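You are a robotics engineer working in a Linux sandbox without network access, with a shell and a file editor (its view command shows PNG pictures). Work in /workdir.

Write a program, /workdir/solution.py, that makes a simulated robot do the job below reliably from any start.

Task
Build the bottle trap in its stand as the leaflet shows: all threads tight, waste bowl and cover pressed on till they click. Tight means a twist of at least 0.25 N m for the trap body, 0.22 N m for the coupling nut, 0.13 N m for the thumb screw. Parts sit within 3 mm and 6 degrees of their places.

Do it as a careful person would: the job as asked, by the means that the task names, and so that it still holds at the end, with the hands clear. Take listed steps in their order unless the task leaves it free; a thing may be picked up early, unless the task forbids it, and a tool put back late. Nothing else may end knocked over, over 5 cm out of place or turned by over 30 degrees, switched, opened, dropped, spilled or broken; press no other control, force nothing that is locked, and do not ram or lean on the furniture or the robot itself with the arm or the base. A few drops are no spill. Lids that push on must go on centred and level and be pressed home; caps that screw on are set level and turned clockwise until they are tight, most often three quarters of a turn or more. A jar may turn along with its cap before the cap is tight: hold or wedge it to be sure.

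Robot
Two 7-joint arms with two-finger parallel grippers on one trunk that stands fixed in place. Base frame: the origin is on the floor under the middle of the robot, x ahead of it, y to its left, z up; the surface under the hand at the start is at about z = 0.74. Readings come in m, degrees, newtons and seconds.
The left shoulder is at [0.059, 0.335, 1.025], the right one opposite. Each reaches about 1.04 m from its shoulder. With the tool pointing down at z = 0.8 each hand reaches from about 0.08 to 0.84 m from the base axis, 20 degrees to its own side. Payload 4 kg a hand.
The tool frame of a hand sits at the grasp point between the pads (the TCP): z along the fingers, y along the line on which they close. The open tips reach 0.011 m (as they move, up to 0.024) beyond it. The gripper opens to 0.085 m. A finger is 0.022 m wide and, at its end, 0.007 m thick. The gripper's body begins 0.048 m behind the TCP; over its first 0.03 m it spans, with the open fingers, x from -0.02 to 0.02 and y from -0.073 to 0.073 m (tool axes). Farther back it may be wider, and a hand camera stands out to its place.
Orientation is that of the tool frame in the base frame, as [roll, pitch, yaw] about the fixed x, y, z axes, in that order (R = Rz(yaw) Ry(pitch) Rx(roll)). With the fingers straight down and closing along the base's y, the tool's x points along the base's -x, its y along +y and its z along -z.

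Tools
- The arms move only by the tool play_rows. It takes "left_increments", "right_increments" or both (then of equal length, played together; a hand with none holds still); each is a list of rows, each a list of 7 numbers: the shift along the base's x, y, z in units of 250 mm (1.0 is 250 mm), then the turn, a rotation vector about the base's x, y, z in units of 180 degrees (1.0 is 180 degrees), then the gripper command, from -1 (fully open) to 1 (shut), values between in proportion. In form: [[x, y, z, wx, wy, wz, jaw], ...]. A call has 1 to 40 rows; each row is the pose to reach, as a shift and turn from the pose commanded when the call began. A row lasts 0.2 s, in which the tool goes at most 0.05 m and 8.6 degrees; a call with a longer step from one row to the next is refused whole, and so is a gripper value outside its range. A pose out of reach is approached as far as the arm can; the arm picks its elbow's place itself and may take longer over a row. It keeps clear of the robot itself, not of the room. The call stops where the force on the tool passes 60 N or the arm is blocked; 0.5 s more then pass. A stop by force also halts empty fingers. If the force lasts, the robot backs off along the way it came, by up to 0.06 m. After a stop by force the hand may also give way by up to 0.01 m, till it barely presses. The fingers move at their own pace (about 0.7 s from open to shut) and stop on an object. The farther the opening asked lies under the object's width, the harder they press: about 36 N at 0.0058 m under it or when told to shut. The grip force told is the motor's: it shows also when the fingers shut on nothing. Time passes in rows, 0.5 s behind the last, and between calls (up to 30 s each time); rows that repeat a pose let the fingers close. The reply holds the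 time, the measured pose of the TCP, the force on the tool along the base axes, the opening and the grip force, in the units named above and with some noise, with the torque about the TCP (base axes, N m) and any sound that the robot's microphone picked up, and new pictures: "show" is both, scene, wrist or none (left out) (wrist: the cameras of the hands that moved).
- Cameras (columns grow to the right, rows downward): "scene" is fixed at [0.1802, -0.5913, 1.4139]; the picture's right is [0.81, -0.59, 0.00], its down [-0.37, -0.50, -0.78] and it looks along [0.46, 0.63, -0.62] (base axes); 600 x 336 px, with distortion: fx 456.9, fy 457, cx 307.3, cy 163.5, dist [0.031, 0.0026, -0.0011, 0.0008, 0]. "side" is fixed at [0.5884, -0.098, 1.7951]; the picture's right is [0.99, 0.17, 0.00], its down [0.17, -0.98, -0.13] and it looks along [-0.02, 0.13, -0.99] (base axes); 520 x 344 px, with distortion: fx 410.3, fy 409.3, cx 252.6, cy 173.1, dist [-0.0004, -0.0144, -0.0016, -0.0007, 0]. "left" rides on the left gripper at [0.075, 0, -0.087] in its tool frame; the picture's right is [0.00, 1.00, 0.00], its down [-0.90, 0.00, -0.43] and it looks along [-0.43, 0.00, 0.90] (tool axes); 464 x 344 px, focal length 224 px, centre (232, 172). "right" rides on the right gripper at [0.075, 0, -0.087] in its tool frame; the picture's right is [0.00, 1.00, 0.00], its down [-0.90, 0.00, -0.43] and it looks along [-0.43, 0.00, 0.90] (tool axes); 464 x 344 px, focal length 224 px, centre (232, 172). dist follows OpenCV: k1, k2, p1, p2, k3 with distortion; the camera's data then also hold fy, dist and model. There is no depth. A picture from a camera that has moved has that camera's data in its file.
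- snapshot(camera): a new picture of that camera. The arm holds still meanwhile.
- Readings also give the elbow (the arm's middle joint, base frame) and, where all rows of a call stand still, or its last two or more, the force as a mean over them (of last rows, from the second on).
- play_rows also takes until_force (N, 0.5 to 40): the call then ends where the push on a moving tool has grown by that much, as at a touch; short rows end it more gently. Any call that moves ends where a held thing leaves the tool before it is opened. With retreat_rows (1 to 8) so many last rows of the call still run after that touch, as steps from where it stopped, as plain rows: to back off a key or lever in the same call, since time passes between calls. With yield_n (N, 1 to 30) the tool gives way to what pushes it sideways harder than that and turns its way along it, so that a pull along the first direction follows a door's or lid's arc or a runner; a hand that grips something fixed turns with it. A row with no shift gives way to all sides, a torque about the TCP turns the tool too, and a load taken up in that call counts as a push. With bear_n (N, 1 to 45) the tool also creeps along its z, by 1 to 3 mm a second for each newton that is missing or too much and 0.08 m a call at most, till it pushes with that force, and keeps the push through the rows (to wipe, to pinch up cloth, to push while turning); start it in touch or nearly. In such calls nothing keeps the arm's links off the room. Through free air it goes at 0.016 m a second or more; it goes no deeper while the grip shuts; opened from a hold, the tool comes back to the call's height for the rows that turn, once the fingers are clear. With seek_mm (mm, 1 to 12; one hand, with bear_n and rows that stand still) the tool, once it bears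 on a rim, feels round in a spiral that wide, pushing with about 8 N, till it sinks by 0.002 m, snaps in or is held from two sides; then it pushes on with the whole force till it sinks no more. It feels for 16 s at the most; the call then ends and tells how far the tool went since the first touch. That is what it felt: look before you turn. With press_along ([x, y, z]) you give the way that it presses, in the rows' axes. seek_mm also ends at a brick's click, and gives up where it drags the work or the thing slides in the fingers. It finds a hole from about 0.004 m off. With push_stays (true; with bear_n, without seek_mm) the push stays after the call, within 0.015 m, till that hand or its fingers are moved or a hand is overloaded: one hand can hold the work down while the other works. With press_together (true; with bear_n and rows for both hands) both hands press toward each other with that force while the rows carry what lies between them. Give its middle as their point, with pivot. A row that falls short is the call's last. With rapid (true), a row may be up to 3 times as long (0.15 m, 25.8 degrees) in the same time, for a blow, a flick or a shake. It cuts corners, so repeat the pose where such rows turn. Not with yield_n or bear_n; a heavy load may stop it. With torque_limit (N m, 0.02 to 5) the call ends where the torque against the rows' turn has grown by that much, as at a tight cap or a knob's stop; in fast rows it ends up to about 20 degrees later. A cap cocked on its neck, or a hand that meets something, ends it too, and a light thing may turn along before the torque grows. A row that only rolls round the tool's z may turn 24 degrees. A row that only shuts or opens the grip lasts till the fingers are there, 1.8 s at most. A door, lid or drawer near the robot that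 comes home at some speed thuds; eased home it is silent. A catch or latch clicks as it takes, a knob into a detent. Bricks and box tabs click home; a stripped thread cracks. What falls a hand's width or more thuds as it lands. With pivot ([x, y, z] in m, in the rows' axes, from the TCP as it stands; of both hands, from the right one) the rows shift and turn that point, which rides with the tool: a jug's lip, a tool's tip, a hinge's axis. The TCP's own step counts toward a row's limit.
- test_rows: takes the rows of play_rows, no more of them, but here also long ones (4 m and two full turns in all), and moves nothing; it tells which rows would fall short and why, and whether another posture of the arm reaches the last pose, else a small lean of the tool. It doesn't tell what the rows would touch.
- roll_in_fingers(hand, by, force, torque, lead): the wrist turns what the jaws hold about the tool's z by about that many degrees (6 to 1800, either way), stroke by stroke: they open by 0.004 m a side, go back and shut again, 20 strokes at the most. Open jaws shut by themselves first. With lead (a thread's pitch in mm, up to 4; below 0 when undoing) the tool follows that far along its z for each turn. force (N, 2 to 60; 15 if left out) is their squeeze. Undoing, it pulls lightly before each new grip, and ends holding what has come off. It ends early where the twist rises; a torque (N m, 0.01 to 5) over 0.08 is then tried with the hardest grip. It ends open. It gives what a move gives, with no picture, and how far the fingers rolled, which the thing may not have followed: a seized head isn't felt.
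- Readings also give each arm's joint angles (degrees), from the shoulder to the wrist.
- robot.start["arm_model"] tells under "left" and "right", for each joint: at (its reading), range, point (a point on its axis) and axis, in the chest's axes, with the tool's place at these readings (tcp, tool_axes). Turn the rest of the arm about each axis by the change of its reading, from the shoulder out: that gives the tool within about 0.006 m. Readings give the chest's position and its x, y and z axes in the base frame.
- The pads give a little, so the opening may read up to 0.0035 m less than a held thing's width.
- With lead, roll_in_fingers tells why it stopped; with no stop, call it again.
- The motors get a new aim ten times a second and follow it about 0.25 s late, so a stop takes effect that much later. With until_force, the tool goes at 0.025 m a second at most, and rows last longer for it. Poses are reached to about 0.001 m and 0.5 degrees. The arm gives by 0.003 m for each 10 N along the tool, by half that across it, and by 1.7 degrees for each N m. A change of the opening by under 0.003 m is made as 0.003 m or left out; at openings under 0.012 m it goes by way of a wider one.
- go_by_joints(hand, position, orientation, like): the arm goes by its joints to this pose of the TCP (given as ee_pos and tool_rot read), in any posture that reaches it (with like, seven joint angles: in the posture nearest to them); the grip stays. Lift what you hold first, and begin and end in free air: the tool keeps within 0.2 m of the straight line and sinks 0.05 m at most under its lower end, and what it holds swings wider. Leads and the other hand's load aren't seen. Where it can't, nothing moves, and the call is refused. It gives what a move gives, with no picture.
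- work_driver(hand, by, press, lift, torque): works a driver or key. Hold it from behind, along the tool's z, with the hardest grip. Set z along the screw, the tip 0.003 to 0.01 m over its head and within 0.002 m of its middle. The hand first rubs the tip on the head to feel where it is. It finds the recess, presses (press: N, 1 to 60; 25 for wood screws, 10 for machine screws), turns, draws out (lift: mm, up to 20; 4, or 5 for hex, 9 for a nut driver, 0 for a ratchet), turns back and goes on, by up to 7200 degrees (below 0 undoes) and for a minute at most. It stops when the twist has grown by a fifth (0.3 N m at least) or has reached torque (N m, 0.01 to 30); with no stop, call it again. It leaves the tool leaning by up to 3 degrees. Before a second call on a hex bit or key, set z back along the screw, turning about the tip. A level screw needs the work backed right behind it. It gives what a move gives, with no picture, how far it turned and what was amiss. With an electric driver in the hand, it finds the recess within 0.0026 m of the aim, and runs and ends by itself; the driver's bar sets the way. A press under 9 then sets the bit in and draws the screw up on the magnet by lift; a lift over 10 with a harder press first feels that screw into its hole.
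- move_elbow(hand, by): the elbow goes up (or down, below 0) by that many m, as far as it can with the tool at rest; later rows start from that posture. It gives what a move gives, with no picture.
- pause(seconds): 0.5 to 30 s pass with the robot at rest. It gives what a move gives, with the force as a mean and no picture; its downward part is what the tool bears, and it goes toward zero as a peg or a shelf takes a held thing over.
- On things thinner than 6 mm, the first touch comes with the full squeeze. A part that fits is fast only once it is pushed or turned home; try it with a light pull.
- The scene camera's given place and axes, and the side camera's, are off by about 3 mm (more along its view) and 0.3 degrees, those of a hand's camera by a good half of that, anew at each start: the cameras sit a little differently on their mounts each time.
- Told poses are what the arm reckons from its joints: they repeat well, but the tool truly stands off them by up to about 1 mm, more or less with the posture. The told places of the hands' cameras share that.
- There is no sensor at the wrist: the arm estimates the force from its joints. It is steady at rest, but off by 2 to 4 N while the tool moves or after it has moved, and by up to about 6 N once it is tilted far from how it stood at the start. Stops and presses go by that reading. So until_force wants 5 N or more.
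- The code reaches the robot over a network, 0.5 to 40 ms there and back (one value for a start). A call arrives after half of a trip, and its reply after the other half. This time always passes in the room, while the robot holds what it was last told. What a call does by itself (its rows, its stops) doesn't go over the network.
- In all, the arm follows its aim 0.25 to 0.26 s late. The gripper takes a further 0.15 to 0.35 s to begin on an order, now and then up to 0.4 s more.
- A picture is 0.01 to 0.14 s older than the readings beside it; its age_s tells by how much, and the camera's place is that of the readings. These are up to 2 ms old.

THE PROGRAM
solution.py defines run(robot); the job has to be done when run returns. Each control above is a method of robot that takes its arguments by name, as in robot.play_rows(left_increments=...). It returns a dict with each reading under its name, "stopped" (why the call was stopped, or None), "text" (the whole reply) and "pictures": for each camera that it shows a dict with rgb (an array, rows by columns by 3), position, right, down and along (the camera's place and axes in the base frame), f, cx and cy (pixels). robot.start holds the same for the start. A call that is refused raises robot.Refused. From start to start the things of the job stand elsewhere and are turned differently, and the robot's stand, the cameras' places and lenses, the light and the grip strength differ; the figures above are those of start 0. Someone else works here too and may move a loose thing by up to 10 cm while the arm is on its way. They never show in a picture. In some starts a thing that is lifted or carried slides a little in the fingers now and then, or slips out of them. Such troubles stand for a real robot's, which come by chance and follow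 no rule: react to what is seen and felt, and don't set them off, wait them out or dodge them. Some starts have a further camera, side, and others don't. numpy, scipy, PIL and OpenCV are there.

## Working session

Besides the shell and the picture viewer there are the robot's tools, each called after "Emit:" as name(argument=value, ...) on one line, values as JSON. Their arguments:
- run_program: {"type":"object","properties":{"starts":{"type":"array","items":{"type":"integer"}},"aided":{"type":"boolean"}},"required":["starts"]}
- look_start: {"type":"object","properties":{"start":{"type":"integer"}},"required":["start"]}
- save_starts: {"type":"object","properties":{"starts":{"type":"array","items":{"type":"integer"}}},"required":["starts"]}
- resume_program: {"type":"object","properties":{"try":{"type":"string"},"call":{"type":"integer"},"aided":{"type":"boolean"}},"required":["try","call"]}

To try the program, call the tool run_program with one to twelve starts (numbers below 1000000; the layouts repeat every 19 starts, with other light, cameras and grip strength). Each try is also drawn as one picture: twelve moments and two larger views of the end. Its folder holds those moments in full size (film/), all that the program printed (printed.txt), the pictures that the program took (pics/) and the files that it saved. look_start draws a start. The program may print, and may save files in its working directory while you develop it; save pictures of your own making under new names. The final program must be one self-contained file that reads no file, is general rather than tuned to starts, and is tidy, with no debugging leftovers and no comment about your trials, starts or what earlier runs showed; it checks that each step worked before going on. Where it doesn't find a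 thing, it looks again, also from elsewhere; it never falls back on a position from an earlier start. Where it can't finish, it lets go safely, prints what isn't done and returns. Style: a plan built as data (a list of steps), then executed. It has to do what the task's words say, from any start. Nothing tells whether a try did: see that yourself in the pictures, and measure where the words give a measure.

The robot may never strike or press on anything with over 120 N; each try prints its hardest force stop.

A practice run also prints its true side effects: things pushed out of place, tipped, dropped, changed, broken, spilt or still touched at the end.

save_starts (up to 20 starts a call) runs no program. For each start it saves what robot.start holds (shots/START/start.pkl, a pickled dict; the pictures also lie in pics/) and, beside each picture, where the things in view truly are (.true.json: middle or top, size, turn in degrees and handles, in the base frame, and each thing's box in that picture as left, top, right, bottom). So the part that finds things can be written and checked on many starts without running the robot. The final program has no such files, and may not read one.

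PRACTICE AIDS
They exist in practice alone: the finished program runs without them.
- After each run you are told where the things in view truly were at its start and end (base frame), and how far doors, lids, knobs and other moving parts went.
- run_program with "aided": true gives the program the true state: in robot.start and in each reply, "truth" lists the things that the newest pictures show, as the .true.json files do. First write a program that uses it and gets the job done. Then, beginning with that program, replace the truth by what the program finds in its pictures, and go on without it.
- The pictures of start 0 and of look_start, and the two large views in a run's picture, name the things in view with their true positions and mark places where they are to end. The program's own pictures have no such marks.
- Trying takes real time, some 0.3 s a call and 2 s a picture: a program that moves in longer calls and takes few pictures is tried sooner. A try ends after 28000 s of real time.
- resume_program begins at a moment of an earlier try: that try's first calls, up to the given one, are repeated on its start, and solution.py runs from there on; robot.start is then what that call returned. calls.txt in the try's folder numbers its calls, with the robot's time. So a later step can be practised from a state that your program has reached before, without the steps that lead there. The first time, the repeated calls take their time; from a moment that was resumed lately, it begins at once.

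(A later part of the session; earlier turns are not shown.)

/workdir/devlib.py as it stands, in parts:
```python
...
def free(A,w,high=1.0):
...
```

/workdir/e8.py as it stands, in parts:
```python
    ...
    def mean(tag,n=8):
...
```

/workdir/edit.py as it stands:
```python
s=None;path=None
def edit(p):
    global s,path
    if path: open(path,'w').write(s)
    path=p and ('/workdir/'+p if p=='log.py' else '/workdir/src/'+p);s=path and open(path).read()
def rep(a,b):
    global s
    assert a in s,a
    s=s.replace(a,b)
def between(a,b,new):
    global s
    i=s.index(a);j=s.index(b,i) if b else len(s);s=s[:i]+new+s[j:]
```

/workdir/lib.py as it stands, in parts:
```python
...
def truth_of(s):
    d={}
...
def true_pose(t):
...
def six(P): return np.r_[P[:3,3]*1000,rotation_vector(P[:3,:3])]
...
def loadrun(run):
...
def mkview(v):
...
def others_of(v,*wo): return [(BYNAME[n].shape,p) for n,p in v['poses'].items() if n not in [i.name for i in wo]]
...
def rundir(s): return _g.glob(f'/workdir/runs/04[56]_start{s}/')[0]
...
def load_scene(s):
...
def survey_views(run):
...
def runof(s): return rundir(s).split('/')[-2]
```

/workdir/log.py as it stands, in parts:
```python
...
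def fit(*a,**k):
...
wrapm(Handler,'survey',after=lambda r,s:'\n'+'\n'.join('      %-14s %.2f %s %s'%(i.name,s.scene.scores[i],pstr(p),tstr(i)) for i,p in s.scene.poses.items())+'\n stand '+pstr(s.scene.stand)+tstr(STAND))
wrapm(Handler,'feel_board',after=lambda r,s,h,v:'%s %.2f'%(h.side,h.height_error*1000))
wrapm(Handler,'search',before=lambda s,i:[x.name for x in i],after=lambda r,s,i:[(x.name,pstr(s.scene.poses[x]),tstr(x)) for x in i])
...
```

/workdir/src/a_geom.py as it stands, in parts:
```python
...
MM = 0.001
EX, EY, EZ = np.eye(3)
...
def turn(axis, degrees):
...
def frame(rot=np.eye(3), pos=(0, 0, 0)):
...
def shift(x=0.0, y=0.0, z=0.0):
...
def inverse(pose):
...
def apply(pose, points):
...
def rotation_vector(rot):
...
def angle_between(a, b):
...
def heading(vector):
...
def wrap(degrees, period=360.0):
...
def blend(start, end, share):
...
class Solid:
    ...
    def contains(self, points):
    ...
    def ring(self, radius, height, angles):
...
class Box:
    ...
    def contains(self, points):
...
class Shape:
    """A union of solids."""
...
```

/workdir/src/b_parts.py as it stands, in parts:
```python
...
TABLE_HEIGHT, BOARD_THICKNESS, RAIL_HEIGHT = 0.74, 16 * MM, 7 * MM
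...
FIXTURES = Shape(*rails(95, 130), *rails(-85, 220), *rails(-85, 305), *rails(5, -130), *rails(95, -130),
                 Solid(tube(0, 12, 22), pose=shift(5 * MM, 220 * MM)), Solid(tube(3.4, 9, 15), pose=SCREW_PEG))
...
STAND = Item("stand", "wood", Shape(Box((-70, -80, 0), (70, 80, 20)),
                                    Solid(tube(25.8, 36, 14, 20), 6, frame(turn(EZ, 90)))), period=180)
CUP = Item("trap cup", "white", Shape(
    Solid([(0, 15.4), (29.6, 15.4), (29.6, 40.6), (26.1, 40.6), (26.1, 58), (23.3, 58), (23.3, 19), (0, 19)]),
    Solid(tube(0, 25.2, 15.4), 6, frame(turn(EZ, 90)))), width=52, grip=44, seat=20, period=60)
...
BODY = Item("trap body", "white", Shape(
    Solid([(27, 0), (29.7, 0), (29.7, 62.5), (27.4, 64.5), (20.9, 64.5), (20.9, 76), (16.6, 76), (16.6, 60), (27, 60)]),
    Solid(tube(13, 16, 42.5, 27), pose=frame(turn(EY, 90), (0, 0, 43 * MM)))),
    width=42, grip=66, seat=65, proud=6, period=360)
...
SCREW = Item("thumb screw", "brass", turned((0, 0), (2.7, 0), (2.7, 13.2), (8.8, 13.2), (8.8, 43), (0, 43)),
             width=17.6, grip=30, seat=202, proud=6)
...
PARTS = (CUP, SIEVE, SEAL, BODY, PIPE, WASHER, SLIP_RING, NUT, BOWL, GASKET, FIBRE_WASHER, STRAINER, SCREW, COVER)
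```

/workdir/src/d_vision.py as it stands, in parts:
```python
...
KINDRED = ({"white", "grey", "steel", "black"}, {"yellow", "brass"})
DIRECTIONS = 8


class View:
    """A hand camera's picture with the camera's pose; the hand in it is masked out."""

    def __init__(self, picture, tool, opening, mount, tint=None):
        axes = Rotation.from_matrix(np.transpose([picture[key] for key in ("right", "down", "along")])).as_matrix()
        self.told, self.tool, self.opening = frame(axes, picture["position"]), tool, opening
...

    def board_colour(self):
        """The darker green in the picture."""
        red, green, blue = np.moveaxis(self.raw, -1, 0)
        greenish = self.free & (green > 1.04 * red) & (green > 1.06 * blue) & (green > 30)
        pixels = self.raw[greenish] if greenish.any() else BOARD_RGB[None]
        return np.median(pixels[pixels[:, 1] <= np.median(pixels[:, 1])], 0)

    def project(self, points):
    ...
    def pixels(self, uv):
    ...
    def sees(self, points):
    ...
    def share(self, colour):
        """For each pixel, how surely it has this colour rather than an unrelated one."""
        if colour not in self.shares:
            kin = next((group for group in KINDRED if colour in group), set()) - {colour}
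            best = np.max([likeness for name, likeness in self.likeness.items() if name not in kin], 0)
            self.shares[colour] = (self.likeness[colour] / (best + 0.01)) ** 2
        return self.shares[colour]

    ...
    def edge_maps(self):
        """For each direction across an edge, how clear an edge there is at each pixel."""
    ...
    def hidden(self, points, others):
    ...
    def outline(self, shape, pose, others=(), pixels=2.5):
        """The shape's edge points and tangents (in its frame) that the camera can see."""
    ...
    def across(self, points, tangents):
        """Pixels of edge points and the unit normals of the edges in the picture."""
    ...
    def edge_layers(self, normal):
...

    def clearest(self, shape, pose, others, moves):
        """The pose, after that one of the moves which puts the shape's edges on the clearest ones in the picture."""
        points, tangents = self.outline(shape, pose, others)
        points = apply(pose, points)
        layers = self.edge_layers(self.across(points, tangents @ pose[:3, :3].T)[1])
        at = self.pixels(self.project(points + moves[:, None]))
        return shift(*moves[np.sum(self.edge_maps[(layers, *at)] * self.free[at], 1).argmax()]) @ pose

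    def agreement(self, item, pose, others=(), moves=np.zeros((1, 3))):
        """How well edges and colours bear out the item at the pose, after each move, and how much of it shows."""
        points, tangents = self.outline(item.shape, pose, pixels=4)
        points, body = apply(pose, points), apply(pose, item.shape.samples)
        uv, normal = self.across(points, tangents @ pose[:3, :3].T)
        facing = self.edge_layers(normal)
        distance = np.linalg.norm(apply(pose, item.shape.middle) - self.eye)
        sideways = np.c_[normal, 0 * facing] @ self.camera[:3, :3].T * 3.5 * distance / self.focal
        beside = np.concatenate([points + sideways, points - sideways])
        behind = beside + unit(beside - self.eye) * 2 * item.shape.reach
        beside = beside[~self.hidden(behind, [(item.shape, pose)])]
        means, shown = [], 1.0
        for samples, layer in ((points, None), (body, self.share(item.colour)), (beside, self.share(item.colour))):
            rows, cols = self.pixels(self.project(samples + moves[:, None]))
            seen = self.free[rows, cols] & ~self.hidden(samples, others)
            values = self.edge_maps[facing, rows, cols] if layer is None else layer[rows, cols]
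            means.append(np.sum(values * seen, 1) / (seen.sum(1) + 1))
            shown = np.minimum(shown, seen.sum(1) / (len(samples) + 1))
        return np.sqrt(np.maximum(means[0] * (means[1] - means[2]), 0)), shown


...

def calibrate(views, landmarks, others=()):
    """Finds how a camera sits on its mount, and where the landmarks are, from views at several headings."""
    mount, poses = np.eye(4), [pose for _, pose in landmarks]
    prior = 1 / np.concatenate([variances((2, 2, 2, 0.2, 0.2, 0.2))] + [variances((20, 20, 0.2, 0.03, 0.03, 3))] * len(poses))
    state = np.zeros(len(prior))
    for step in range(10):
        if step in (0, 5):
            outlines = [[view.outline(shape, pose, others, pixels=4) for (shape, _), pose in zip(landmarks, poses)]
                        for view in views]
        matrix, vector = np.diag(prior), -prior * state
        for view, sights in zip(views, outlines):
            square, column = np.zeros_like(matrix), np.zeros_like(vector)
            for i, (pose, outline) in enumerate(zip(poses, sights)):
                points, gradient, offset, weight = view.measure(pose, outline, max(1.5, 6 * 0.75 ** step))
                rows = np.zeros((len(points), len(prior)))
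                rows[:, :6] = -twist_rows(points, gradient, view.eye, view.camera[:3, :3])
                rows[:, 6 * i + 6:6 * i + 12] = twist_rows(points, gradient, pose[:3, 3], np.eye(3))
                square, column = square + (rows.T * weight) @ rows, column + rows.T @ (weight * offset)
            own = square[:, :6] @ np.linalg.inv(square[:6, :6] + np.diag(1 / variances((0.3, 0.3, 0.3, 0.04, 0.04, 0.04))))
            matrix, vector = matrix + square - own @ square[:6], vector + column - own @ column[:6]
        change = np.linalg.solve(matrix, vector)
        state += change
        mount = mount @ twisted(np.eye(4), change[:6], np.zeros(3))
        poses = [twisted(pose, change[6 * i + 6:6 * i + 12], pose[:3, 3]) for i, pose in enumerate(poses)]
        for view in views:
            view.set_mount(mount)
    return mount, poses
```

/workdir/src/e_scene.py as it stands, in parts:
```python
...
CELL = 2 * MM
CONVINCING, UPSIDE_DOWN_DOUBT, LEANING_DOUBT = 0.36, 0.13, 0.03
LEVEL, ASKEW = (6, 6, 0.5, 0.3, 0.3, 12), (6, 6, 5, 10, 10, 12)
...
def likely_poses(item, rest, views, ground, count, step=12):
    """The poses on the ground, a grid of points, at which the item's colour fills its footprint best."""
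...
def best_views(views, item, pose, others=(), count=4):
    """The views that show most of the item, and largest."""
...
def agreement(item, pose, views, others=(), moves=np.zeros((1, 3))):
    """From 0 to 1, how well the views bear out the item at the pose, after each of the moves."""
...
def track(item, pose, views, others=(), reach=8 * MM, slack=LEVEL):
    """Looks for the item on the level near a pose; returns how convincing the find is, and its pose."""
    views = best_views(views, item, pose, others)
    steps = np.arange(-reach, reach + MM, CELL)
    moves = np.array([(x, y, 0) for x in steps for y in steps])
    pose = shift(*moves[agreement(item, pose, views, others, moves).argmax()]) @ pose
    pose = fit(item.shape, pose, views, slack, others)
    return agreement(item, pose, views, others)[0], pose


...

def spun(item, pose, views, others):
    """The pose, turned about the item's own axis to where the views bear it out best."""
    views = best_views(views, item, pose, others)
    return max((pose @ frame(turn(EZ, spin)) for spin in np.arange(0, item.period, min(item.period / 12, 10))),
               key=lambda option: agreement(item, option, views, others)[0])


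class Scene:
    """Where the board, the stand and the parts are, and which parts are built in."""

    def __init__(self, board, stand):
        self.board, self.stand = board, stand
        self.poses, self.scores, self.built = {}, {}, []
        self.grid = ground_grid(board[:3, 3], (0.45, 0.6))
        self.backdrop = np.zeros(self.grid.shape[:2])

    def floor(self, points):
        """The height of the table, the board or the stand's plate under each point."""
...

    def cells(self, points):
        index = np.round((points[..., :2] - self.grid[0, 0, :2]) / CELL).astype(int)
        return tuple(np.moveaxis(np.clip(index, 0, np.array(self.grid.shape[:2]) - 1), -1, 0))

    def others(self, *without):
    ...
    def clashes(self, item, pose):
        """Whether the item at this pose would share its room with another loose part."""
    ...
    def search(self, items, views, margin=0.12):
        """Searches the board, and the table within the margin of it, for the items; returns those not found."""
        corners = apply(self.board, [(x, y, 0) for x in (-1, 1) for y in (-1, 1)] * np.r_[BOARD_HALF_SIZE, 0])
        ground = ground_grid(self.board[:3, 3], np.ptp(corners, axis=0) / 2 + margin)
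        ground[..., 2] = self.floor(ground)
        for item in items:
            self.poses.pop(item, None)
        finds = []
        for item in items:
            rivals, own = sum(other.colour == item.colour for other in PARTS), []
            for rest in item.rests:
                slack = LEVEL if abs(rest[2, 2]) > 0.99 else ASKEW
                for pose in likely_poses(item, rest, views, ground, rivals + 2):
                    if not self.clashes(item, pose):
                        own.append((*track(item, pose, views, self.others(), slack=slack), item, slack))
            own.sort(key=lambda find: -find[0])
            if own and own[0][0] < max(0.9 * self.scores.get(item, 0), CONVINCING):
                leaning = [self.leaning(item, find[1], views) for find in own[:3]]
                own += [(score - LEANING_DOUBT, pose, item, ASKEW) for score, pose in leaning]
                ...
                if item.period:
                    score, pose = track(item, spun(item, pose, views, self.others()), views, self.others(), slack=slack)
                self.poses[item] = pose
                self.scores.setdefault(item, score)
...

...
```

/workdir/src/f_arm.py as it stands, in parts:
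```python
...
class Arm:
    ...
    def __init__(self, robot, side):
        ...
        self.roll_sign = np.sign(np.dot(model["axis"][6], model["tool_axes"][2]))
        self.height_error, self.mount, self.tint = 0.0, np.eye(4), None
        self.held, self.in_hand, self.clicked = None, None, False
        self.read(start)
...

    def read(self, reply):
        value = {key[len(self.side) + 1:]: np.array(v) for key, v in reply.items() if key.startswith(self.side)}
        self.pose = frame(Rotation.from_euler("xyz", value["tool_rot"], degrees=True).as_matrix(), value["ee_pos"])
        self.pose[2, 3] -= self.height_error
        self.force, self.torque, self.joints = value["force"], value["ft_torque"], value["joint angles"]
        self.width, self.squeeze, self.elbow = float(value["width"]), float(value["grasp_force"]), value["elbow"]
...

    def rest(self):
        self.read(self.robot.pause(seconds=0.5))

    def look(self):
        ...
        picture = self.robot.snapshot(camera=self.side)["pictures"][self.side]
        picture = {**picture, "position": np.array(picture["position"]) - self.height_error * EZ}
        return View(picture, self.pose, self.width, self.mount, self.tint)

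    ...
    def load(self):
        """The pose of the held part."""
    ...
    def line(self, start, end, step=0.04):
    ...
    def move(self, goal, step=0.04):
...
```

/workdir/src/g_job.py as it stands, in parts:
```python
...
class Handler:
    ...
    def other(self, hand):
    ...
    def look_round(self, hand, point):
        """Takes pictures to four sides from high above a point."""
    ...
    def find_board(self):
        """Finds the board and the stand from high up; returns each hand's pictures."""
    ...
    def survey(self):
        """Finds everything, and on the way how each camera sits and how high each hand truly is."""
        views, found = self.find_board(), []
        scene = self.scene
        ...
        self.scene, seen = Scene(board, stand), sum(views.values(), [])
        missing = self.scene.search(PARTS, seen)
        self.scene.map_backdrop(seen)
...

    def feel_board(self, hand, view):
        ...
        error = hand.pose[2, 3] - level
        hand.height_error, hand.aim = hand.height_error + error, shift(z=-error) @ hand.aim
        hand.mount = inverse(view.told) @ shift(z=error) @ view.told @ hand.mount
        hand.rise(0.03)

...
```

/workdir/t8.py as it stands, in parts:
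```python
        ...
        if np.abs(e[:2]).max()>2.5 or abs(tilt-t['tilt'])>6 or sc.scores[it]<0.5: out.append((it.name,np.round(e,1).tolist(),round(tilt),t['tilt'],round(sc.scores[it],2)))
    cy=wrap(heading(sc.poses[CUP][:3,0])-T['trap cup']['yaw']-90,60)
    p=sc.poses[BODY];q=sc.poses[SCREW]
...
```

View /workdir/v/a.png

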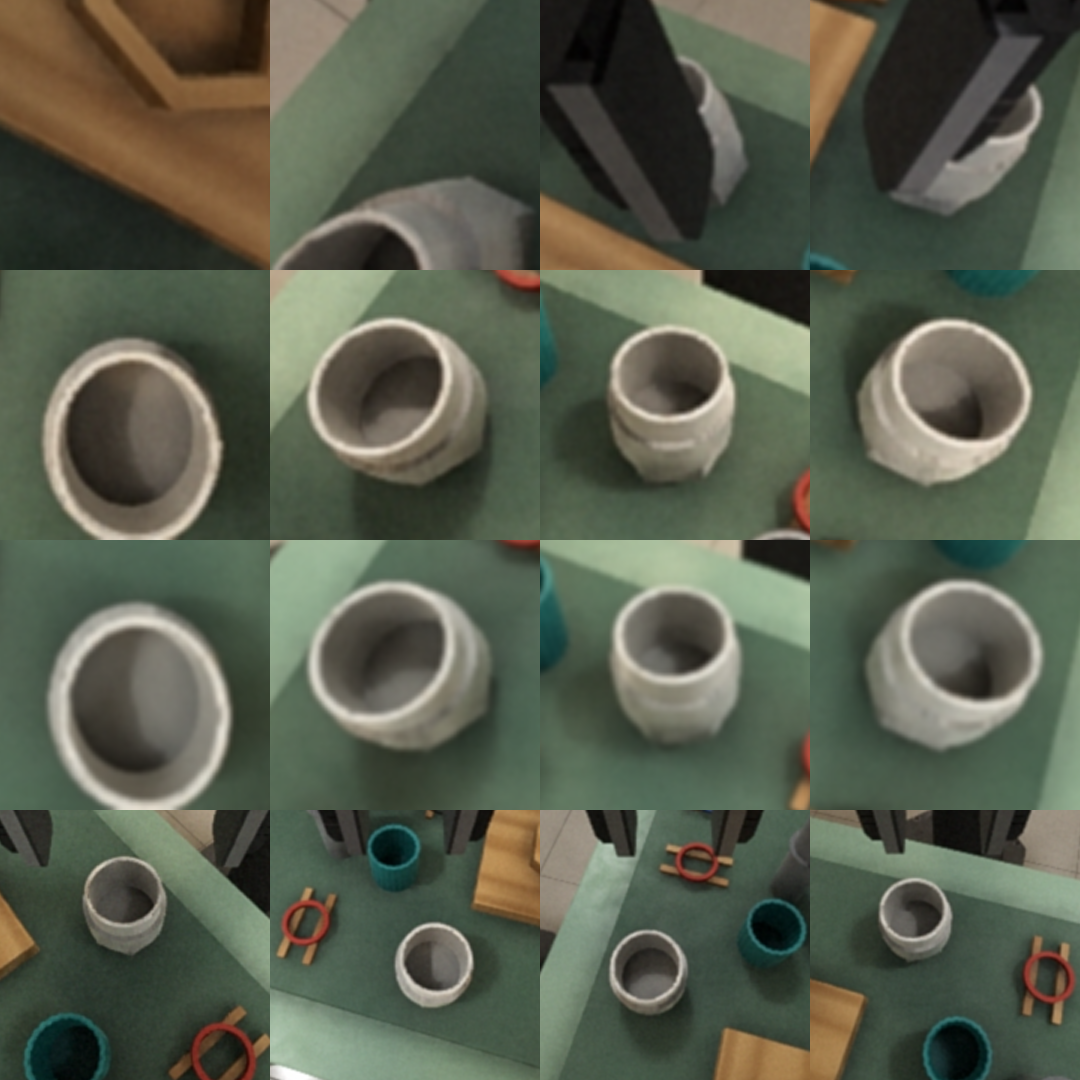

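```bash
cd /workdir; cat > t9.py <<'E'
from lib import *
BARREL=Shape(CUP.shape.solids[0]);FOOT=replace(CUP,shape=Shape(CUP.shape.solids[1]))
def foot_scores(P,w,others,spins):
    P=fit(BARREL,P,[w],(2,2,0.3,0.3,0.3,0.01),others)
    out=[]
    for sp in spins:
        Q=P@frame(turn(EZ,sp));ang=np.arange(0,360,3.0)*np.pi/180
        pts,tan=FOOT.shape.solids[0].ring(25.2*MM,0,ang)
        pts,tan=apply(Q,pts),tan@Q[:3,:3].T
        seen=~w.hidden(pts,[*others,(CUP.shape,Q)])&w.sees(pts)
        uv,n=w.across(pts,tan);r,c=w.pixels(uv)
        out.append(np.sum(w.edge_maps[w.edge_layers(n),r,c]*seen))
    return np.array(out)
spins=np.arange(-30,30,1.0)
def best(sc):
    sc=ndimage.gaussian_filter1d(sc,2,mode='wrap');return spins[sc.argmax()],round(sc.max()),round(sc.min())
for s in range(19):
    V,views=survey_views(runof(s));T=truth_of(s);b=load_scene(s);P=b.scene.poses[CUP].copy();P[:3,:3]=turn(EZ,T['trap cup']['yaw']+90)
    vs=best_views(views['left']+views['right'],CUP,P,b.scene.others(CUP),6)
    S=[foot_scores(P,w,b.scene.others(CUP),spins) for w in vs]
    print(s,best(sum(S)),[best(x)[0] for x in S])
for r in ('044_start0','044_start1','044_start2','044_start3','043','042','041'):
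    V=loadrun(r);out=[]
    for v in V[10:]:
        if v['held']=='trap cup' or 'trap cup' in v['poses'] and v['poses']['trap cup'][2,3]<0.76 and np.linalg.norm((v['poses']['trap cup']-v['tool'])[:2,3])<0.04:
            w=mkview(v);P=(v['tool']@v['in_hand'] if v['held'] else v['poses']['trap cup']).copy();P[:3,:3]=turn(EZ,v['truth']['trap cup']['yaw']+90-heading(P[:3,0]))@P[:3,:3]
            out.append(('H' if v['held'] else 'c',best(foot_scores(P,w,others_of(v,CUP),spins))))
    print(r,out)
E
python3 t9.py | sed 's/np.float64//g'
```

```text
0 ((28.0), 63, 28) [(-27.0), (28.0), (27.0), (-30.0), (-12.0), (25.0)]
1 ((29.0), 74, 45) [(-30.0), (-19.0), (29.0), (29.0), (29.0), (19.0)]
2 ((28.0), 60, 31) [(26.0), (-27.0), (-12.0), (-30.0), (-30.0), (-29.0)]
3 ((29.0), 85, 45) [(28.0), (-30.0), (-28.0), (-22.0), (-28.0), (29.0)]
4 ((29.0), 89, 44) [(28.0), (-30.0), (-28.0), (-19.0), (-26.0), (29.0)]
5 ((-28.0), 73, 35) [(-29.0), (-30.0), (-28.0), (18.0), (-5.0), (-14.0)]
6 ((-29.0), 79, 47) [(-29.0), (-30.0), (-22.0), (-30.0), (27.0), (-27.0)]
7 ((29.0), 76, 33) [(-30.0), (-29.0), (-17.0), (-30.0), (-29.0), (29.0)]
8 ((-30.0), 107, 54) [(-29.0), (29.0), (29.0), (-28.0), (-28.0), (29.0)]
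9 ((29.0), 66, 38) [(-30.0), (29.0), (-20.0), (-30.0), (25.0), (17.0)]
10 ((-28.0), 93, 50) [(-28.0), (-28.0), (-29.0), (-30.0), (-26.0), (-13.0)]
11 ((-24.0), 82, 54) [(-24.0), (-27.0), (-18.0), (-30.0), (-28.0), (27.0)]
12 ((-27.0), 91, 52) [(-24.0), (-29.0), (-23.0), (-25.0), (16.0), (-30.0)]
13 ((28.0), 69, 42) [(-8.0), (-28.0), (28.0), (-30.0), (29.0), (28.0)]
14 ((-30.0), 93, 48) [(29.0), (-29.0), (-27.0), (-29.0), (-27.0), (-30.0)]
15 ((-28.0), 87, 48) [(-25.0), (-28.0), (-20.0), (-27.0), (-30.0), (-30.0)]
16 ((-30.0), 73, 39) [(29.0), (-27.0), (-17.0), (-30.0), (-30.0), (-28.0)]
17 ((-29.0), 90, 50) [(28.0), (-30.0), (-30.0), (-24.0), (-29.0), (-29.0)]
18 ((-26.0), 75, 48) [(-29.0), (-28.0), (-19.0), (-29.0), (-28.0), (14.0)]
044_start0 [('c', ((27.0), 12, 7)), ('c', ((29.0), 15, 6)), ('H', ((-30.0), 18, 5))]
044_start1 [('c', ((-28.0), 9, 6)), ('c', ((-29.0), 14, 8)), ('H', ((29.0), 16, 6))]
044_start2 [('c', ((-28.0), 9, 5)), ('c', ((-30.0), 15, 6)), ('H', ((-30.0), 16, 6))]
044_start3 [('c', ((-17.0), 1, 0)), ('c', ((-22.0), 2, 0)), ('c', ((28.0), 3, 0)), ('c', ((24.0), 1, 0)), ('c', ((-15.0), 0, 0)), ('c', ((-30.0), 9, 6)), ('c', ((-30.0), 15, 7)), ('H', ((29.0), 16, 5)), ('H', ((19.0), 10, 3)), ('H', ((-29.0), 12, 3)), ('c', ((-8.0), 10, 6)), ('c', ((-30.0), 15, 6)), ('H', ((-30.0), 16, 4)), ('H', ((-20.0), 7, 3))]Traceback (most recent call last):
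  File "/workdir/t9.py", line 23, in <module>
    V=loadrun(r);out=[]
  File "/workdir/lib.py", line 41, in loadrun
    d=(_g.glob(f'/workdir/runs/{run}/')+_g.glob(f'/workdir/runs/{run}*/'))[0];V=pickle.load(open(d+'views.pkl','rb'))
                                                                                            ~~~~^^^^^^^^^^^^^^^^^^^^
FileNotFoundError: [Errno 2] No such file or directory: '/workdir/runs/043_start7/views.pkl'
```

```bash
cd /workdir; cat > t9.py <<'E'
from lib import *
import sys
for s in range(int(sys.argv[1]),19,2):
    V,views=survey_views(runof(s));T={**truth_of(s),**V[-1]['truth']};b=load_scene(s);sc=b.scene;line=[]
    for side,sg in (('left',1),('right',-1)):
        vs=views[side]
        items=[it for it,p in sc.poses.items() if it is not SCREW and p[2,2]>0.99 and (p[1,3]-sc.board[1,3])*sg>-0.05 and sc.scores[it]>0.45]
        t=time.time()
        lm=[(STAND.shape,sc.stand)]+[(it.shape,(lambda p:frame(turn(EZ,heading(p[:3,0])),[*p[:2,3],sc.board[2,3]+(0.007 if it.is_ring else 0)]))(sc.poses[it])) for it in items]
        m,poses=calibrate(vs,lm)
        E=np.array([(p-true_pose(T[it.name]))[:2,3]*1000 for it,p in zip(items,poses[1:]) if np.linalg.norm((p-true_pose(T[it.name]))[:2,3])<0.02])
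        st=(poses[0][:2,3]-np.array(T['trap stand']['centre'][:2]))*1000 if 'trap stand' in T else 0
        line.append('%s %s st %s mean %s sd %s %.0fs'%(side[0],np.round(six(m),1),np.round(st,1),np.round(E.mean(0),1),np.round(E.std(0),1),time.time()-t))
    print(s,*line,flush=True)
E
(OMP_NUM_THREADS=1 python3 t9.py 0 > o0.txt &  OMP_NUM_THREADS=1 python3 t9.py 1 > o1.txt; wait); sort -n o0.txt o1.txt
```

```text
0 l [ 0.1 -0.5 -2.9  0.  -0.  -0. ] st [ 0.8 -1.1] mean [ 1.1 -0.6] sd [0.3 0.3] 1s r [ 2.1  0.8 -2.4 -0.3  0.   0. ] st [0.8 0.5] mean [ 0.3 -0. ] sd [0.3 0.8] 0s
1 l [ 0.8  0.7 -1.1 -0.3  0.3  0.1] st [-1.4 -3. ] mean [-0.6 -1.4] sd [1.2 1.3] 1s r [-0.7  1.7 -2.7  0.   0.1  0. ] st [-0.4  1.2] mean [-0.3  0.3] sd [0.5 0.5] 0s
2 l [-0.   1.1  1.7  0.1 -0.1 -0.1] st [-1.8 -1.8] mean [-1.5 -1.9] sd [0.2 0.4] 0s r [-0.3  1.4  0.8  0.  -0.1 -0. ] st [-0.8  0.6] mean [-0.   0.2] sd [0.4 0.5] 0s
3 l [ 0.9  0.9 -1.7 -0.1  0.2  0.1] st [ 0.3 -2.6] mean [-0.3 -2.3] sd [0.3 0.1] 0s r [-0.7  2.8 -3.6  0.   0.1  0. ] st [-0.4  1.2] mean [-0.6  0.2] sd [0.3 0.4] 0s
4 l [-0.7  0.  -0.3 -0.  -0.   0. ] st [-1.7  0.1] mean [-2.5  0.5] sd [0.4 0.4] 0s r [-0.  -0.1 -4.1 -0.1 -0.  -0. ] st [-0.3  1.2] mean [0.2 0.5] sd [0.6 0.3] 0s
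5 l [-2.3 -0.1 -1.7  0.1 -0.2  0. ] st [0.6 1.5] mean [0.3 1.3] sd [1.2 1.8] 0s r [-0.1  0.5 -5.   0.  -0.1 -0. ] st [0.3 1.1] mean [0.4 0.2] sd [0.5 0.4] 0s
6 l [ 2.3  1.1 -1.3  0.  -0.  -0. ] st [-2.1 -0.3] mean [-1.8 -0.1] sd [0.1 0.2] 0s r [ 0.1 -0.5  0.1 -0.  -0.1 -0. ] st [-0.7  0.2] mean [-0.4 -0.2] sd [0.2 0.3] 0s
7 l [-0.3  1.  -6.1 -0.1 -0.1 -0. ] st [-0.  -1.4] mean [-0.9 -1.2] sd [0.3 0.3] 0s r [ 1.8 -0.3 -4.  -0.1 -0.2 -0.1] st [0.5 0.9] mean [0.6 0.2] sd [0.4 0.4] 0s
8 l [ 0.1  0.8 -1.2  0.   0.1  0. ] st [ 2.4 -1.6] mean [ 2. -1.] sd [0.2 0.3] 0s r [-0.2  0.9 -2.8  0.  -0.1  0. ] st [-0.3  1.1] mean [0.2 0.2] sd [0.8 0.5] 0s
9 l [ 0.7  0.3 -1.5  0.1 -0.1 -0.1] st [ 0.5 -2.1] mean [ 0.7 -1.5] sd [0.4 0.3] 1s r [ 0.6  1.3 -0.5  0.   0.   0. ] st [-0.9  1.7] mean [-0.6  0.8] sd [0.7 0.5] 0s
10 l [ 0.6  0.3  0.1 -0.   0.   0. ] st [-3.   1.3] mean [-2.1  1.8] sd [0.4 0.4] 0s r [-0.2  0.9 -0.5  0.1  0.   0. ] st [0.6 1. ] mean [0.6 0.3] sd [0.3 0.4] 0s
11 l [ 1.4 -1.3 -1.5  0.1  0.1 -0. ] st [1.  0.9] mean [0.7 0.9] sd [0.2 0.2] 0s r [-1.1  0.1 -6.4 -0.   0.1  0.1] st [-1.2  0.1] mean [-1.  -0.8] sd [0.7 1.1] 0s
12 l [ 1.   1.1 -4.6  0.1  0.1  0. ] st [-1.7 -2. ] mean [-1.9 -1.4] sd [0.2 0.3] 0s r [-0.1  0.1 -2.9  0.2 -0.1 -0. ] st [-0.1  0.4] mean [ 0.6 -0.6] sd [0.8 0.5] 0s
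13 l [ 0.1 -0.2  0.5 -0.2 -0.1 -0.1] st [-0.3 -1.1] mean [-0.4 -0.6] sd [0.2 0.1] 0s r [ 1.4 -0.3 -1.4 -0.   0.1  0. ] st [0.2 0.8] mean [-0.4  0.2] sd [0.4 0.3] 0s
14 l [ 1.2 -0.8  0.3 -0.1  0.1  0. ] st [-1.9 -1.3] mean [-1.6 -0.5] sd [0.3 0.3] 0s r [ 0.  -0.3  0.6  0.   0.   0. ] st [-0.4  0.5] mean [-0.3  0.3] sd [0.1 0.2] 0s
15 l [ 2.5 -0.9 -1.7  0.  -0.   0. ] st [ 2.3 -0.8] mean [ 1.9 -0. ] sd [0.4 0.4] 0s r [-1.3 -0.2 -0.9  0.1  0.   0.1] st [-0.1  1.3] mean [0.2 0.4] sd [0.7 0.5] 0s
16 l [-0.2  3.  -1.9  0.  -0.1 -0. ] st [-1.4  0.9] mean [-1.4  1.3] sd [0.3 0.4] 0s r [ 0.7 -0.  -3.3  0.  -0.   0. ] st [0.4 1. ] mean [0.1 0.4] sd [0.4 0.6] 0s
17 l [-1.4  1.1 -0.6  0.3 -0.   0. ] st [-1.1  0.6] mean [-1.   1.6] sd [0.4 0.4] 0s r [ 1.5  0.5 -0.2  0.1  0.1  0. ] st [1.1 0.6] mean [ 0.7 -0.2] sd [0.5 0.6] 0s
18 l [ 1.6  0.1  0.2 -0.   0.1  0. ] st [ 1.8 -1.2] mean [ 1.5 -1.4] sd [0.2 0.2] 1s r [-0.9  1.2  0.4  0.1  0.   0. ] st [0.3 1. ] mean [0.2 0.3] sd [0.4 0.5] 0s
```

```bash
cd /workdir; cat > t9.py <<'E'
from lib import *
import sys
for s in range(int(sys.argv[1]),19,2):
    V,views=survey_views(runof(s));T={**truth_of(s),**V[-1]['truth']};b=load_scene(s);sc=b.scene;line=[]
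    for side,sg in (('left',1),('right',-1)):
        vs=views[side]
        items=[it for it,p in sc.poses.items() if it is not SCREW and p[2,2]>0.99 and (p[1,3]-sc.board[1,3])*sg>-0.05 and sc.scores[it]>0.45]
        lm=[(STAND.shape,V[2]['stand']),(FIXTURES,V[2]['board'])]
        m,poses=calibrate(vs,lm)
        eb=(six(poses[1])-six(true_pose(T['trap parts board'])))[[0,1,5]]
        ps=[(lambda p:frame(turn(EZ,heading(p[:3,0])),[*p[:2,3],sc.board[2,3]+(0.007 if it.is_ring else 0)]))(sc.poses[it]) for it in items]
        F=[track(it,p,vs,sc.others(it)) for it,p in zip(items,ps)]
        E=np.array([(f[1]-true_pose(T[it.name]))[:2,3]*1000 for it,f in zip(items,F) if np.linalg.norm((f[1]-true_pose(T[it.name]))[:2,3])<0.02])
        st=(poses[0][:2,3]-np.array(T['trap stand']['centre'][:2]))*1000 if 'trap stand' in T else 0
        line.append('%s %s st %s bd %s mean %s sd %s %.2f'%(side[0],np.round(six(m),1)[:5],np.round(st,1),np.round(eb,1),np.round(E.mean(0),1),np.round(E.std(0),1),np.mean([f[0] for f in F])))
    print(s,*line,flush=True)
E
(OMP_NUM_THREADS=1 python3 t9.py 0 > o0.txt &  OMP_NUM_THREADS=1 python3 t9.py 1 > o1.txt; wait); sort -n o0.txt o1.txt
```

```text
0 l [ 0.2 -0.5 -2.6  0.  -0. ] st [ 0.7 -0.9] bd [ 0.4 -0.6 -0.2] mean [ 1.  -0.5] sd [0.3 0.3] 0.71 r [ 2.   0.9 -1.9 -0.2  0. ] st [0.7 0.3] bd [ 0.7 -0.2 -0.1] mean [ 0.2 -0.2] sd [0.2 0.7] 0.76
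1 l [ 0.9 -0.4 -0.6 -0.1  0.1] st [-3.3 -4.2] bd [-3.9 -4.  -0.2] mean [-1.1 -1.9] sd [2.2 1.6] 0.56 r [-0.3  1.4 -2.6 -0.   0. ] st [-0.5  1.1] bd [-2.5 -6.3  0. ] mean [-0.3  0.2] sd [0.5 0.4] 0.78
2 l [-0.3  1.   1.5  0.1 -0.1] st [-1.8 -1.9] bd [-1.8 -1.9 -0.1] mean [-1.4 -1.9] sd [0.1 0.3] 0.66 r [-0.3  1.4  0.8  0.  -0.1] st [-0.9  0.6] bd [-1.   0.2  0.3] mean [-0.1  0.1] sd [0.4 0.5] 0.76
3 l [ 0.9  1.1 -1.2 -0.1  0.2] st [ 0.3 -2.4] bd [ 0.3 -2.3  0.1] mean [-0.3 -2.3] sd [0.3 0.1] 0.70 r [-0.5  2.2 -2.9 -0.1  0. ] st [-0.5  0.9] bd [-0.5 -6.3 -0.1] mean [-0.7  0.2] sd [0.2 0.3] 0.76
4 l [-0.4  0.3  0.3  0.  -0.1] st [-1.7  0.5] bd [-1.9  0.7  0.2] mean [-2.5  0.6] sd [0.4 0.3] 0.72 r [-0.1 -0.2 -3.3 -0.1 -0. ] st [-0.4  0.8] bd [-0.6  0.3  0.2] mean [0.  0.4] sd [0.4 0.1] 0.76
5 l [-2.3  0.2 -1.4  0.2 -0.2] st [0.5 1.6] bd [ 0.3  1.7 -0.1] mean [0.8 1.8] sd [0.3 0.3] 0.68 r [-0.2  0.3 -3.9 -0.  -0.1] st [0.3 0.6] bd [0.2 0.1 0.1] mean [0.5 0. ] sd [0.3 0.2] 0.75
6 l [ 2.2  1.3 -1.2  0.1 -0. ] st [-2.1 -0.3] bd [-2.1 -0.1 -0.1] mean [-1.8 -0.1] sd [0.1 0.2] 0.70 r [ 0.  -0.1 -0.1  0.  -0.1] st [-0.7  0.2] bd [-0.7 -0.1  0.1] mean [-0.5 -0.3] sd [0.3 0.3] 0.76
7 l [-0.   1.2 -5.5 -0.  -0.1] st [-0.1 -1.2] bd [-0.2 -1.1  0.2] mean [-0.9 -1.2] sd [0.3 0.2] 0.72 r [ 1.8 -0.3 -3.6 -0.  -0.2] st [0.5 0.6] bd [0.4 0.1 0.1] mean [0.6 0. ] sd [0.2 0.4] 0.75
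8 l [ 0.3  1.1 -0.6  0.1  0. ] st [ 2.4 -1.2] bd [ 2.2 -0.9  0.1] mean [ 2. -1.] sd [0.2 0.3] 0.72 r [-0.2  0.7 -1.9 -0.  -0.1] st [-0.5  0.8] bd [-0.6  0.1  0.3] mean [0.1 0. ] sd [0.6 0.4] 0.76
9 l [ 0.7  0.2 -1.   0.  -0.1] st [ 0.4 -1.8] bd [ 0.2 -1.4 -0.1] mean [ 0.7 -1.4] sd [0.3 0.2] 0.72 r [0.4 1.2 0.5 0.1 0.1] st [-0.9  1.3] bd [-1.   0.6  0.2] mean [-0.6  0.7] sd [0.5 0.3] 0.77
10 l [ 0.8  0.6  0.2 -0.  -0. ] st [-3.   1.4] bd [-3.1  1.8 -0.3] mean [-2.2  1.9] sd [0.4 0.4] 0.68 r [-0.1  0.9  0.   0.1  0. ] st [0.5 0.8] bd [0.4 0.3 0.1] mean [0.5 0.3] sd [0.2 0.2] 0.75
11 l [ 1.4 -0.9 -1.2  0.2  0.1] st [1. 1.] bd [1.  0.9 0.1] mean [0.7 0.9] sd [0.3 0.2] 0.70 r [-0.9 -0.2 -5.9 -0.1  0.1] st [-1.3 -0.2] bd [-1.4 -0.9  0.1] mean [-1.  -1.2] sd [0.4 0.5] 0.76
12 l [ 1.2  1.  -4.   0.1  0.1] st [-1.7 -1.6] bd [-1.9 -1.4  0. ] mean [-1.9 -1.4] sd [0.1 0.1] 0.68 r [-0.2  0.1 -2.4  0.2 -0.1] st [-0.1  0.1] bd [-0.1 -0.5  0.2] mean [ 0.6 -0.7] sd [0.6 0.3] 0.75
13 l [ 0.   0.2  0.7 -0.1 -0.1] st [-0.3 -1. ] bd [-0.7 -0.9 -0.1] mean [-0.4 -0.7] sd [0.3 0.2] 0.71 r [ 1.4 -0.1 -0.9  0.   0.1] st [0.2 0.6] bd [ 0.2  0.3 -0.2] mean [-0.5  0.2] sd [0.3 0.3] 0.79
14 l [ 1.3 -0.4  0.8 -0.   0.1] st [-2. -1.] bd [-2.1 -0.6 -0.1] mean [-1.7 -0.5] sd [0.2 0.2] 0.71 r [ 0.2 -0.3  0.4  0.   0. ] st [-0.4  0.6] bd [-0.5  0.4  0. ] mean [-0.3  0.3] sd [0.1 0.2] 0.74
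15 l [ 2.6 -0.9 -0.7  0.1 -0. ] st [ 2.3 -0.3] bd [2.3 0.  0.1] mean [2.1 0.1] sd [0.1 0.1] 0.72 r [-1.4 -0.1 -0.   0.1  0. ] st [-0.1  0.8] bd [-0.2  0.3  0.2] mean [0.2 0.2] sd [0.5 0.4] 0.75
16 l [ 0.   2.8 -1.4 -0.  -0.1] st [-1.4  1.2] bd [-1.5  1.3 -0. ] mean [-1.3  1.3] sd [0.2 0.2] 0.66 r [ 0.7 -0.1 -2.6  0.  -0. ] st [0.3 0.7] bd [ 0.3  0.3 -0.1] mean [0.  0.3] sd [0.2 0.4] 0.76
17 l [-0.3  1.6 -1.5  0.3 -0.1] st [-0.4  0.1] bd [-0.4 -2.2  0. ] mean [-1.   1.5] sd [0.5 0.7] 0.71 r [1.5 0.3 0.7 0.1 0.1] st [1.  0.2] bd [ 1.  -0.3 -0.1] mean [ 0.7 -0.4] sd [0.3 0.3] 0.78
18 l [ 1.6  0.3  0.3 -0.   0.1] st [ 1.6 -1.2] bd [ 1.5 -1.5  0. ] mean [ 1.6 -1.5] sd [0.2 0.1] 0.67 r [-0.7  1.1  0.7  0.  -0. ] st [0.2 0.8] bd [ 0.1 -6.4 -0.1] mean [0.2 0.2] sd [0.2 0.3] 0.76
```

```bash
cd /workdir; cp -r src src_bak2; cat > ed1.py <<'E'
from edit import *
edit('d_vision.py')
between('    def clearest(self','    def agreement(self','''    def clarity(self, shape, pose, others=(), moves=np.zeros((1, 3))):
        """How many clear edges of the picture lie on those of the shape at the pose, after each move."""
        points, tangents = self.outline(shape, pose, others)
        points = apply(pose, points)
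        layers = self.edge_layers(self.across(points, tangents @ pose[:3, :3].T)[1])
        at = self.pixels(self.project(points + moves[:, None]))
        return np.sum(self.edge_maps[(layers, *at)] * self.free[at], 1)

''')
rep('''    def board_colour(self):''','''    def move(self, offset):
        """Corrects where the hand stood when the picture was taken."""
        self.told, self.tool, self.camera = (shift(*offset) @ pose for pose in (self.told, self.tool, self.camera))
        self.eye = self.camera[:3, 3]

    def board_colour(self):''')
between('def calibrate(','    prior = 1 / np.concatenate','''def level_moves(reach, step):
    steps = np.arange(-reach, reach + step / 2, step)
    return np.array([(x, y, 0) for x in steps for y in steps])


def clearest(things, views, reach, others=()):
    """The level shift, within the reach, that puts the edges of these shapes and poses on the clearest ones seen."""
    moves = level_moves(reach, reach / 10)
    scores = sum(view.clarity(*thing, [*others, *(rest for rest in things if rest is not thing)], moves)
                 for thing in things for view in views)
    return shift(*moves[scores.argmax()])


def calibrate(views, landmarks, mount):
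    """Finds how a camera sits on its mount, and where the landmarks are, from views at several headings."""
    poses = [clearest([landmark], views, 10 * MM) @ landmark[1] for landmark in landmarks]
''')
rep('view.outline(shape, pose, others, pixels=4) for (shape, _)','view.outline(shape, pose, pixels=4) for (shape, _)')
rep('''    state = np.zeros(len(prior))
''','''    state = np.r_[mount[:3, 3], np.radians(rotation_vector(mount[:3, :3])), np.zeros(6 * len(poses))]
''')
rep('max(1.5, 6 * 0.75 ** step)','max(1.5, 4 * 0.8 ** step)')
edit('e_scene.py')
rep('''    steps = np.arange(-reach, reach + MM, CELL)
    moves = np.array([(x, y, 0) for x in steps for y in steps])
''','''    moves = level_moves(reach, CELL)
''')
between('def spun(','class Scene','''def spun(item, pose, views, others=()):
    """The pose, turned about the item's own axis to where the views show its hexagon foot or its outlet best."""
    barrel, feature = (Shape(solid) for solid in item.shape.solids)
    turns, scores = [frame(turn(EZ, spin)) for spin in np.linspace(0, item.period, 61)[:-1]], 0
    for view in views:
        centred = fit(barrel, pose, [view], (2, 2, 0.3, 0.3, 0.3, 0.3), others)
        scores += np.array([view.clarity(feature, centred @ spin, [(barrel, centred), *others])[0] for spin in turns])
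    return pose @ turns[ndimage.gaussian_filter1d(scores, 2, mode="wrap").argmax()]


''')
rep('''    def cells(self, points):''','''    def rests_on_floor(self, item, pose):
        """Whether the item at this pose touches the table, the board, the stand or the rails, and is not sunk in them."""
        points = apply(pose, item.shape.cloud)
        on_rails = FIXTURES.contains(apply(inverse(self.board), points) * (1, 1, 0) + EZ * RAIL_HEIGHT / 2)
        return abs(np.min(points[:, 2] - self.floor(points) - RAIL_HEIGHT * on_rails * item.is_ring)) < 4 * MM

    def cells(self, points):''')
between('            rivals, own = ','            own.sort(','''            rivals, own = sum(other.colour in kin_of(item.colour) for other in PARTS), []
            for rest in item.rests:
                slack = LEVEL if abs(rest[2, 2]) > 0.99 else ASKEW
                for pose in likely_poses(item, rest, views, ground, rivals + 3):
                    if not self.clashes(item, pose):
                        score, pose = track(item, pose, views, self.others(), slack=slack)
                        own.append((score - LEANING_DOUBT * 2 * (not self.rests_on_floor(item, pose)), pose, item, slack))
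''')
rep('''                    score, pose = track(item, spun(item, pose, views, self.others()), views, self.others(), slack=slack)
''','''                    pose = spun(item, pose, best_views(views, item, pose, self.others(), 6), self.others())
                    score, pose = track(item, pose, views, self.others(), slack=slack[:5] + (2,))
''')
edit('d_vision.py')
rep('''DIRECTIONS = 8

''','''DIRECTIONS = 8


def kin_of(colour):
    """The colours that a picture does not tell from this one."""
    return next((group for group in KINDRED if colour in group), {colour})

''')
rep('''            kin = next((group for group in KINDRED if colour in group), set()) - {colour}
''','''            kin = kin_of(colour) - {colour}
''')
edit('f_arm.py')
rep('self.height_error, self.mount, self.tint = 0.0, np.eye(4), None','self.correction, self.mount, self.tint = np.zeros(3), np.eye(4), None')
rep('''        self.pose = frame(Rotation.from_euler("xyz", value["tool_rot"], degrees=True).as_matrix(), value["ee_pos"])
        self.pose[2, 3] -= self.height_error
''','''        rot = Rotation.from_euler("xyz", value["tool_rot"], degrees=True).as_matrix()
        self.pose = frame(rot, value["ee_pos"] + self.correction)
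''')
rep('''    def rest(self):''','''    def correct(self, offset):
        """Takes it that the hand truly stands this far from where it was thought to."""
        self.correction = self.correction + offset
        self.pose, self.aim = shift(*offset) @ self.pose, shift(*offset) @ self.aim

    def rest(self):''')
rep('np.array(picture["position"]) - self.height_error * EZ','picture["position"] + self.correction')
edit('g_job.py')
between('        views, found = self.find_board(), []','        missing = self.scene.search','''        views, found = self.find_board(), {}
        for hand in self.hands:
            views[hand] += self.look_round(hand, self.scene.board[:3, 3] + 0.19 * hand.outward * EY)
            hand.tint = np.median([view.tint for view in views[hand]], 0)
            found[hand] = self.scene.board, self.scene.stand
            for _ in range(2):
                hand.mount, found[hand] = calibrate(views[hand], list(zip((FIXTURES, STAND.shape), found[hand])), hand.mount)
        board, stand = (blend(*pair, 0.5) for pair in zip(*found.values()))
        for hand in self.hands:
            offset = (stand - found[hand][1])[:3, 3] * (1, 1, 0)
            hand.correct(offset)
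            for view in views[hand]:
                view.move(offset)
        self.scene, seen = Scene(board, stand), sum(views.values(), [])
''')
rep('''        hand.height_error, hand.aim = hand.height_error + error, shift(z=-error) @ hand.aim
''','''        hand.correct(-error * EZ)
''')
edit('log.py')
rep('h.height_error*1000','h.correction[2]*1000')
edit(None)
E
python3 ed1.py; cat >> lib.py <<'E'
def resurvey(s):
    V,views=survey_views(runof(s));b=load_scene(s);b.scene=Scene(V[2]['board'],V[2]['stand'])
    b.find_board=lambda:{h:views[h.side][:1] for h in b.hands}
    b.look_round=lambda h,p:views[h.side][1:]
    b.feel_board=lambda *a:None
    b.search=lambda items:print('MISSING',[i.name for i in items])
    b.survey();return b,V,views
E
cat > t9.py <<'E'
from lib import *
import sys
for s in range(int(sys.argv[1]),19,2):
    t0=time.time();b,V,views=resurvey(s);T={**truth_of(s),**V[-1]['truth']};sc=b.scene;out=[];E=[]
    for it,p in sc.poses.items():
        t=T[it.name];e=(apply(p,it.shape.middle)-np.array(t['centre']))*1000;E.append(e)
    m=np.median(E,0)
    for (it,p),e in zip(sc.poses.items(),E):
        tilt=angle_between(p[:3,2],EZ);t=T[it.name]
        if np.abs(e-m).max()>2 or abs(tilt-t['tilt'])>6 or sc.scores[it]<0.5: out.append((it.name,np.round(e-m,1).tolist(),round(tilt),t['tilt'],round(float(sc.scores[it]),2)))
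    cy=wrap(heading(sc.poses[CUP][:3,0])-T['trap cup']['yaw']-90,60)
    print(s,'%.0fs'%(time.time()-t0),np.round(m,1),'cupyaw %.1f'%cy,'out',np.round(sc.poses[BODY][:3,0],2),out,flush=True)
    D=pickle.load(open(rundir(s)+'scene.pkl','rb'));D.update(poses={i.name:p for i,p in sc.poses.items()},scores={i.name:p for i,p in sc.scores.items()},board=sc.board,stand=sc.stand,backdrop=np.float32(sc.backdrop));pickle.dump(D,open(rundir(s)+'scene.pkl','wb'))
E
cat > par.sh <<'E'
#!/bin/bash
export OMP_NUM_THREADS=1 OPENBLAS_NUM_THREADS=1
(python3 $1 0 > o0.txt 2>&1 & python3 $1 1 > o1.txt 2>&1; wait); sort -s -n -k1,1 o0.txt o1.txt
E
chmod +x par.sh; ./par.sh t9.py
```

```text
Still running in the background as job /tmp/bash_jobs.1000/aa47c67de1fd (pid 6918).
```

```bash
cd /workdir; cat o0.txt o1.txt
```

```text
0 34s [ 0.6 -0.2  0.7] cupyaw -1.0 out [-0.06  1.    0.  ] [('thumb screw', [-0.9, -2.4, -1.3], 89, 90, 0.64), ('cup seal', [0.5, 0.0, -0.1], 0, 0, 0.5)]
2 32s [-0.9 -0.7  0.5] cupyaw -1.9 out [-0.8   0.01  0.6 ] [('trap body', [-35.9, 0.9, 16.3], 91, 90, 0.54), ('cup seal', [-0.2, 0.0, -0.1], 0, 0, 0.47)]
4 36s [-1.5  0.7  0.6] cupyaw -0.3 out [ 0.19  0.96 -0.21] []
6 32s [-1.1 -0.   0.5] cupyaw -0.8 out [ 0.74 -0.62 -0.27] [('cup seal', [-0.0, -0.0, -0.2], 0, 0, 0.47)]
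8 30s [ 1.  -0.2  0.7] cupyaw 0.9 out [-0.28 -0.94 -0.17] []
10 36s [-0.8  0.9  0.6] cupyaw 0.7 out [ 0.42  0.88 -0.21] [('cup seal', [0.3, 0.0, -0.1], 0, 0, 0.46)]
12 32s [-1.  -0.9  0.6] cupyaw 0.1 out [-0.01  1.   -0.  ] []
1 33s [-0.3 -0.7  0.6] cupyaw 0.2 out [-0.  1. -0.] []
3 34s [-0.5 -0.8  0.7] cupyaw 0.4 out [-0.05 -1.   -0.02] [('trap body', [0.3, 0.0, 3.6], 90, 90, 0.73)]
5 37s [0.6 0.9 0.6] cupyaw 1.1 out [-0.96 -0.03  0.27] [('cup seal', [-0.1, 0.2, -0.2], 0, 0, 0.48)]
7 32s [-0.3 -0.6  0.6] cupyaw -1.0 out [-0.01  1.   -0.  ] []
9 32s [ 0.1 -0.2  0.6] cupyaw -0.7 out [-0.  1. -0.] []
11 34s [-0.2 -0.2  0.6] cupyaw 0.1 out [-0.97  0.07 -0.23] [('cup seal', [-0.0, 0.7, -0.1], 0, 0, 0.48)]
13 35s [-0.5 -0.2  0.6] cupyaw -1.7 out [ 0.73 -0.66 -0.18] [('thumb screw', [-0.0, -2.3, -1.1], 91, 90, 0.67), ('cup seal', [0.7, 0.2, -0.1], 0, 0, 0.45)]
```

```bash
cd /workdir; sleep 60; cat o0.txt o1.txt | tail -n 30 | grep -E '^(14|15|16|17|18) '; cat > t10.py <<'E'
from lib import *
import sys
def spun2(item,pose,views,others=()):
    barrel, feature = (Shape(solid) for solid in item.shape.solids)
    turns, scores = [frame(turn(EZ, spin)) for spin in np.linspace(0, item.period, 61)[:-1]], 0
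    for view in views:
        centred = fit(barrel, pose, [view], (2, 2, 0.3, 0.3, 0.3, 0.3), others)
        scores += np.array([np.prod(view.agreement(replace(item,shape=feature), centred @ spin, [(barrel, centred), *others])) for spin in turns])
    return pose @ turns[ndimage.gaussian_filter1d(scores, 2, mode="wrap").argmax()]
for s in range(int(sys.argv[1]),19,2):
    b=load_scene(s);sc=b.scene;V,views=survey_views(runof(s));T=truth_of(s);vs=views['left']+views['right'];out=[]
    for it in (CUP,BODY):
        o=sc.others(it);p=sc.poses[it];w=best_views(vs,it,p,o,6);t=time.time();q=spun2(it,p,w,o)
        out.append('%.1f'%wrap(heading(q[:3,0])-T['trap cup']['yaw']-90,60) if it is CUP else np.round(q[:3,0],2))
    print(s,*out,'%.1fs'%(time.time()-t),flush=True)
E
sleep 45; ./par.sh t10.py
```

```text
Still running in the background as job /tmp/bash_jobs.1000/f6f938354ea0 (pid 6962).
```

```bash
cd /workdir; cat /tmp/bash_jobs.1000/aa47c67de1fd/stdout | tail -5; cat o0.txt o1.txt; ps aux | grep python | head
```

```text
0 0.0 [-0.06  1.    0.  ] 2.2s
1 -0.8 [-0.11  0.99 -0.  ] 2.3s
agent     6995  0.0  0.0   4320  2644 ?        S    21:08   0:00 grep python
```

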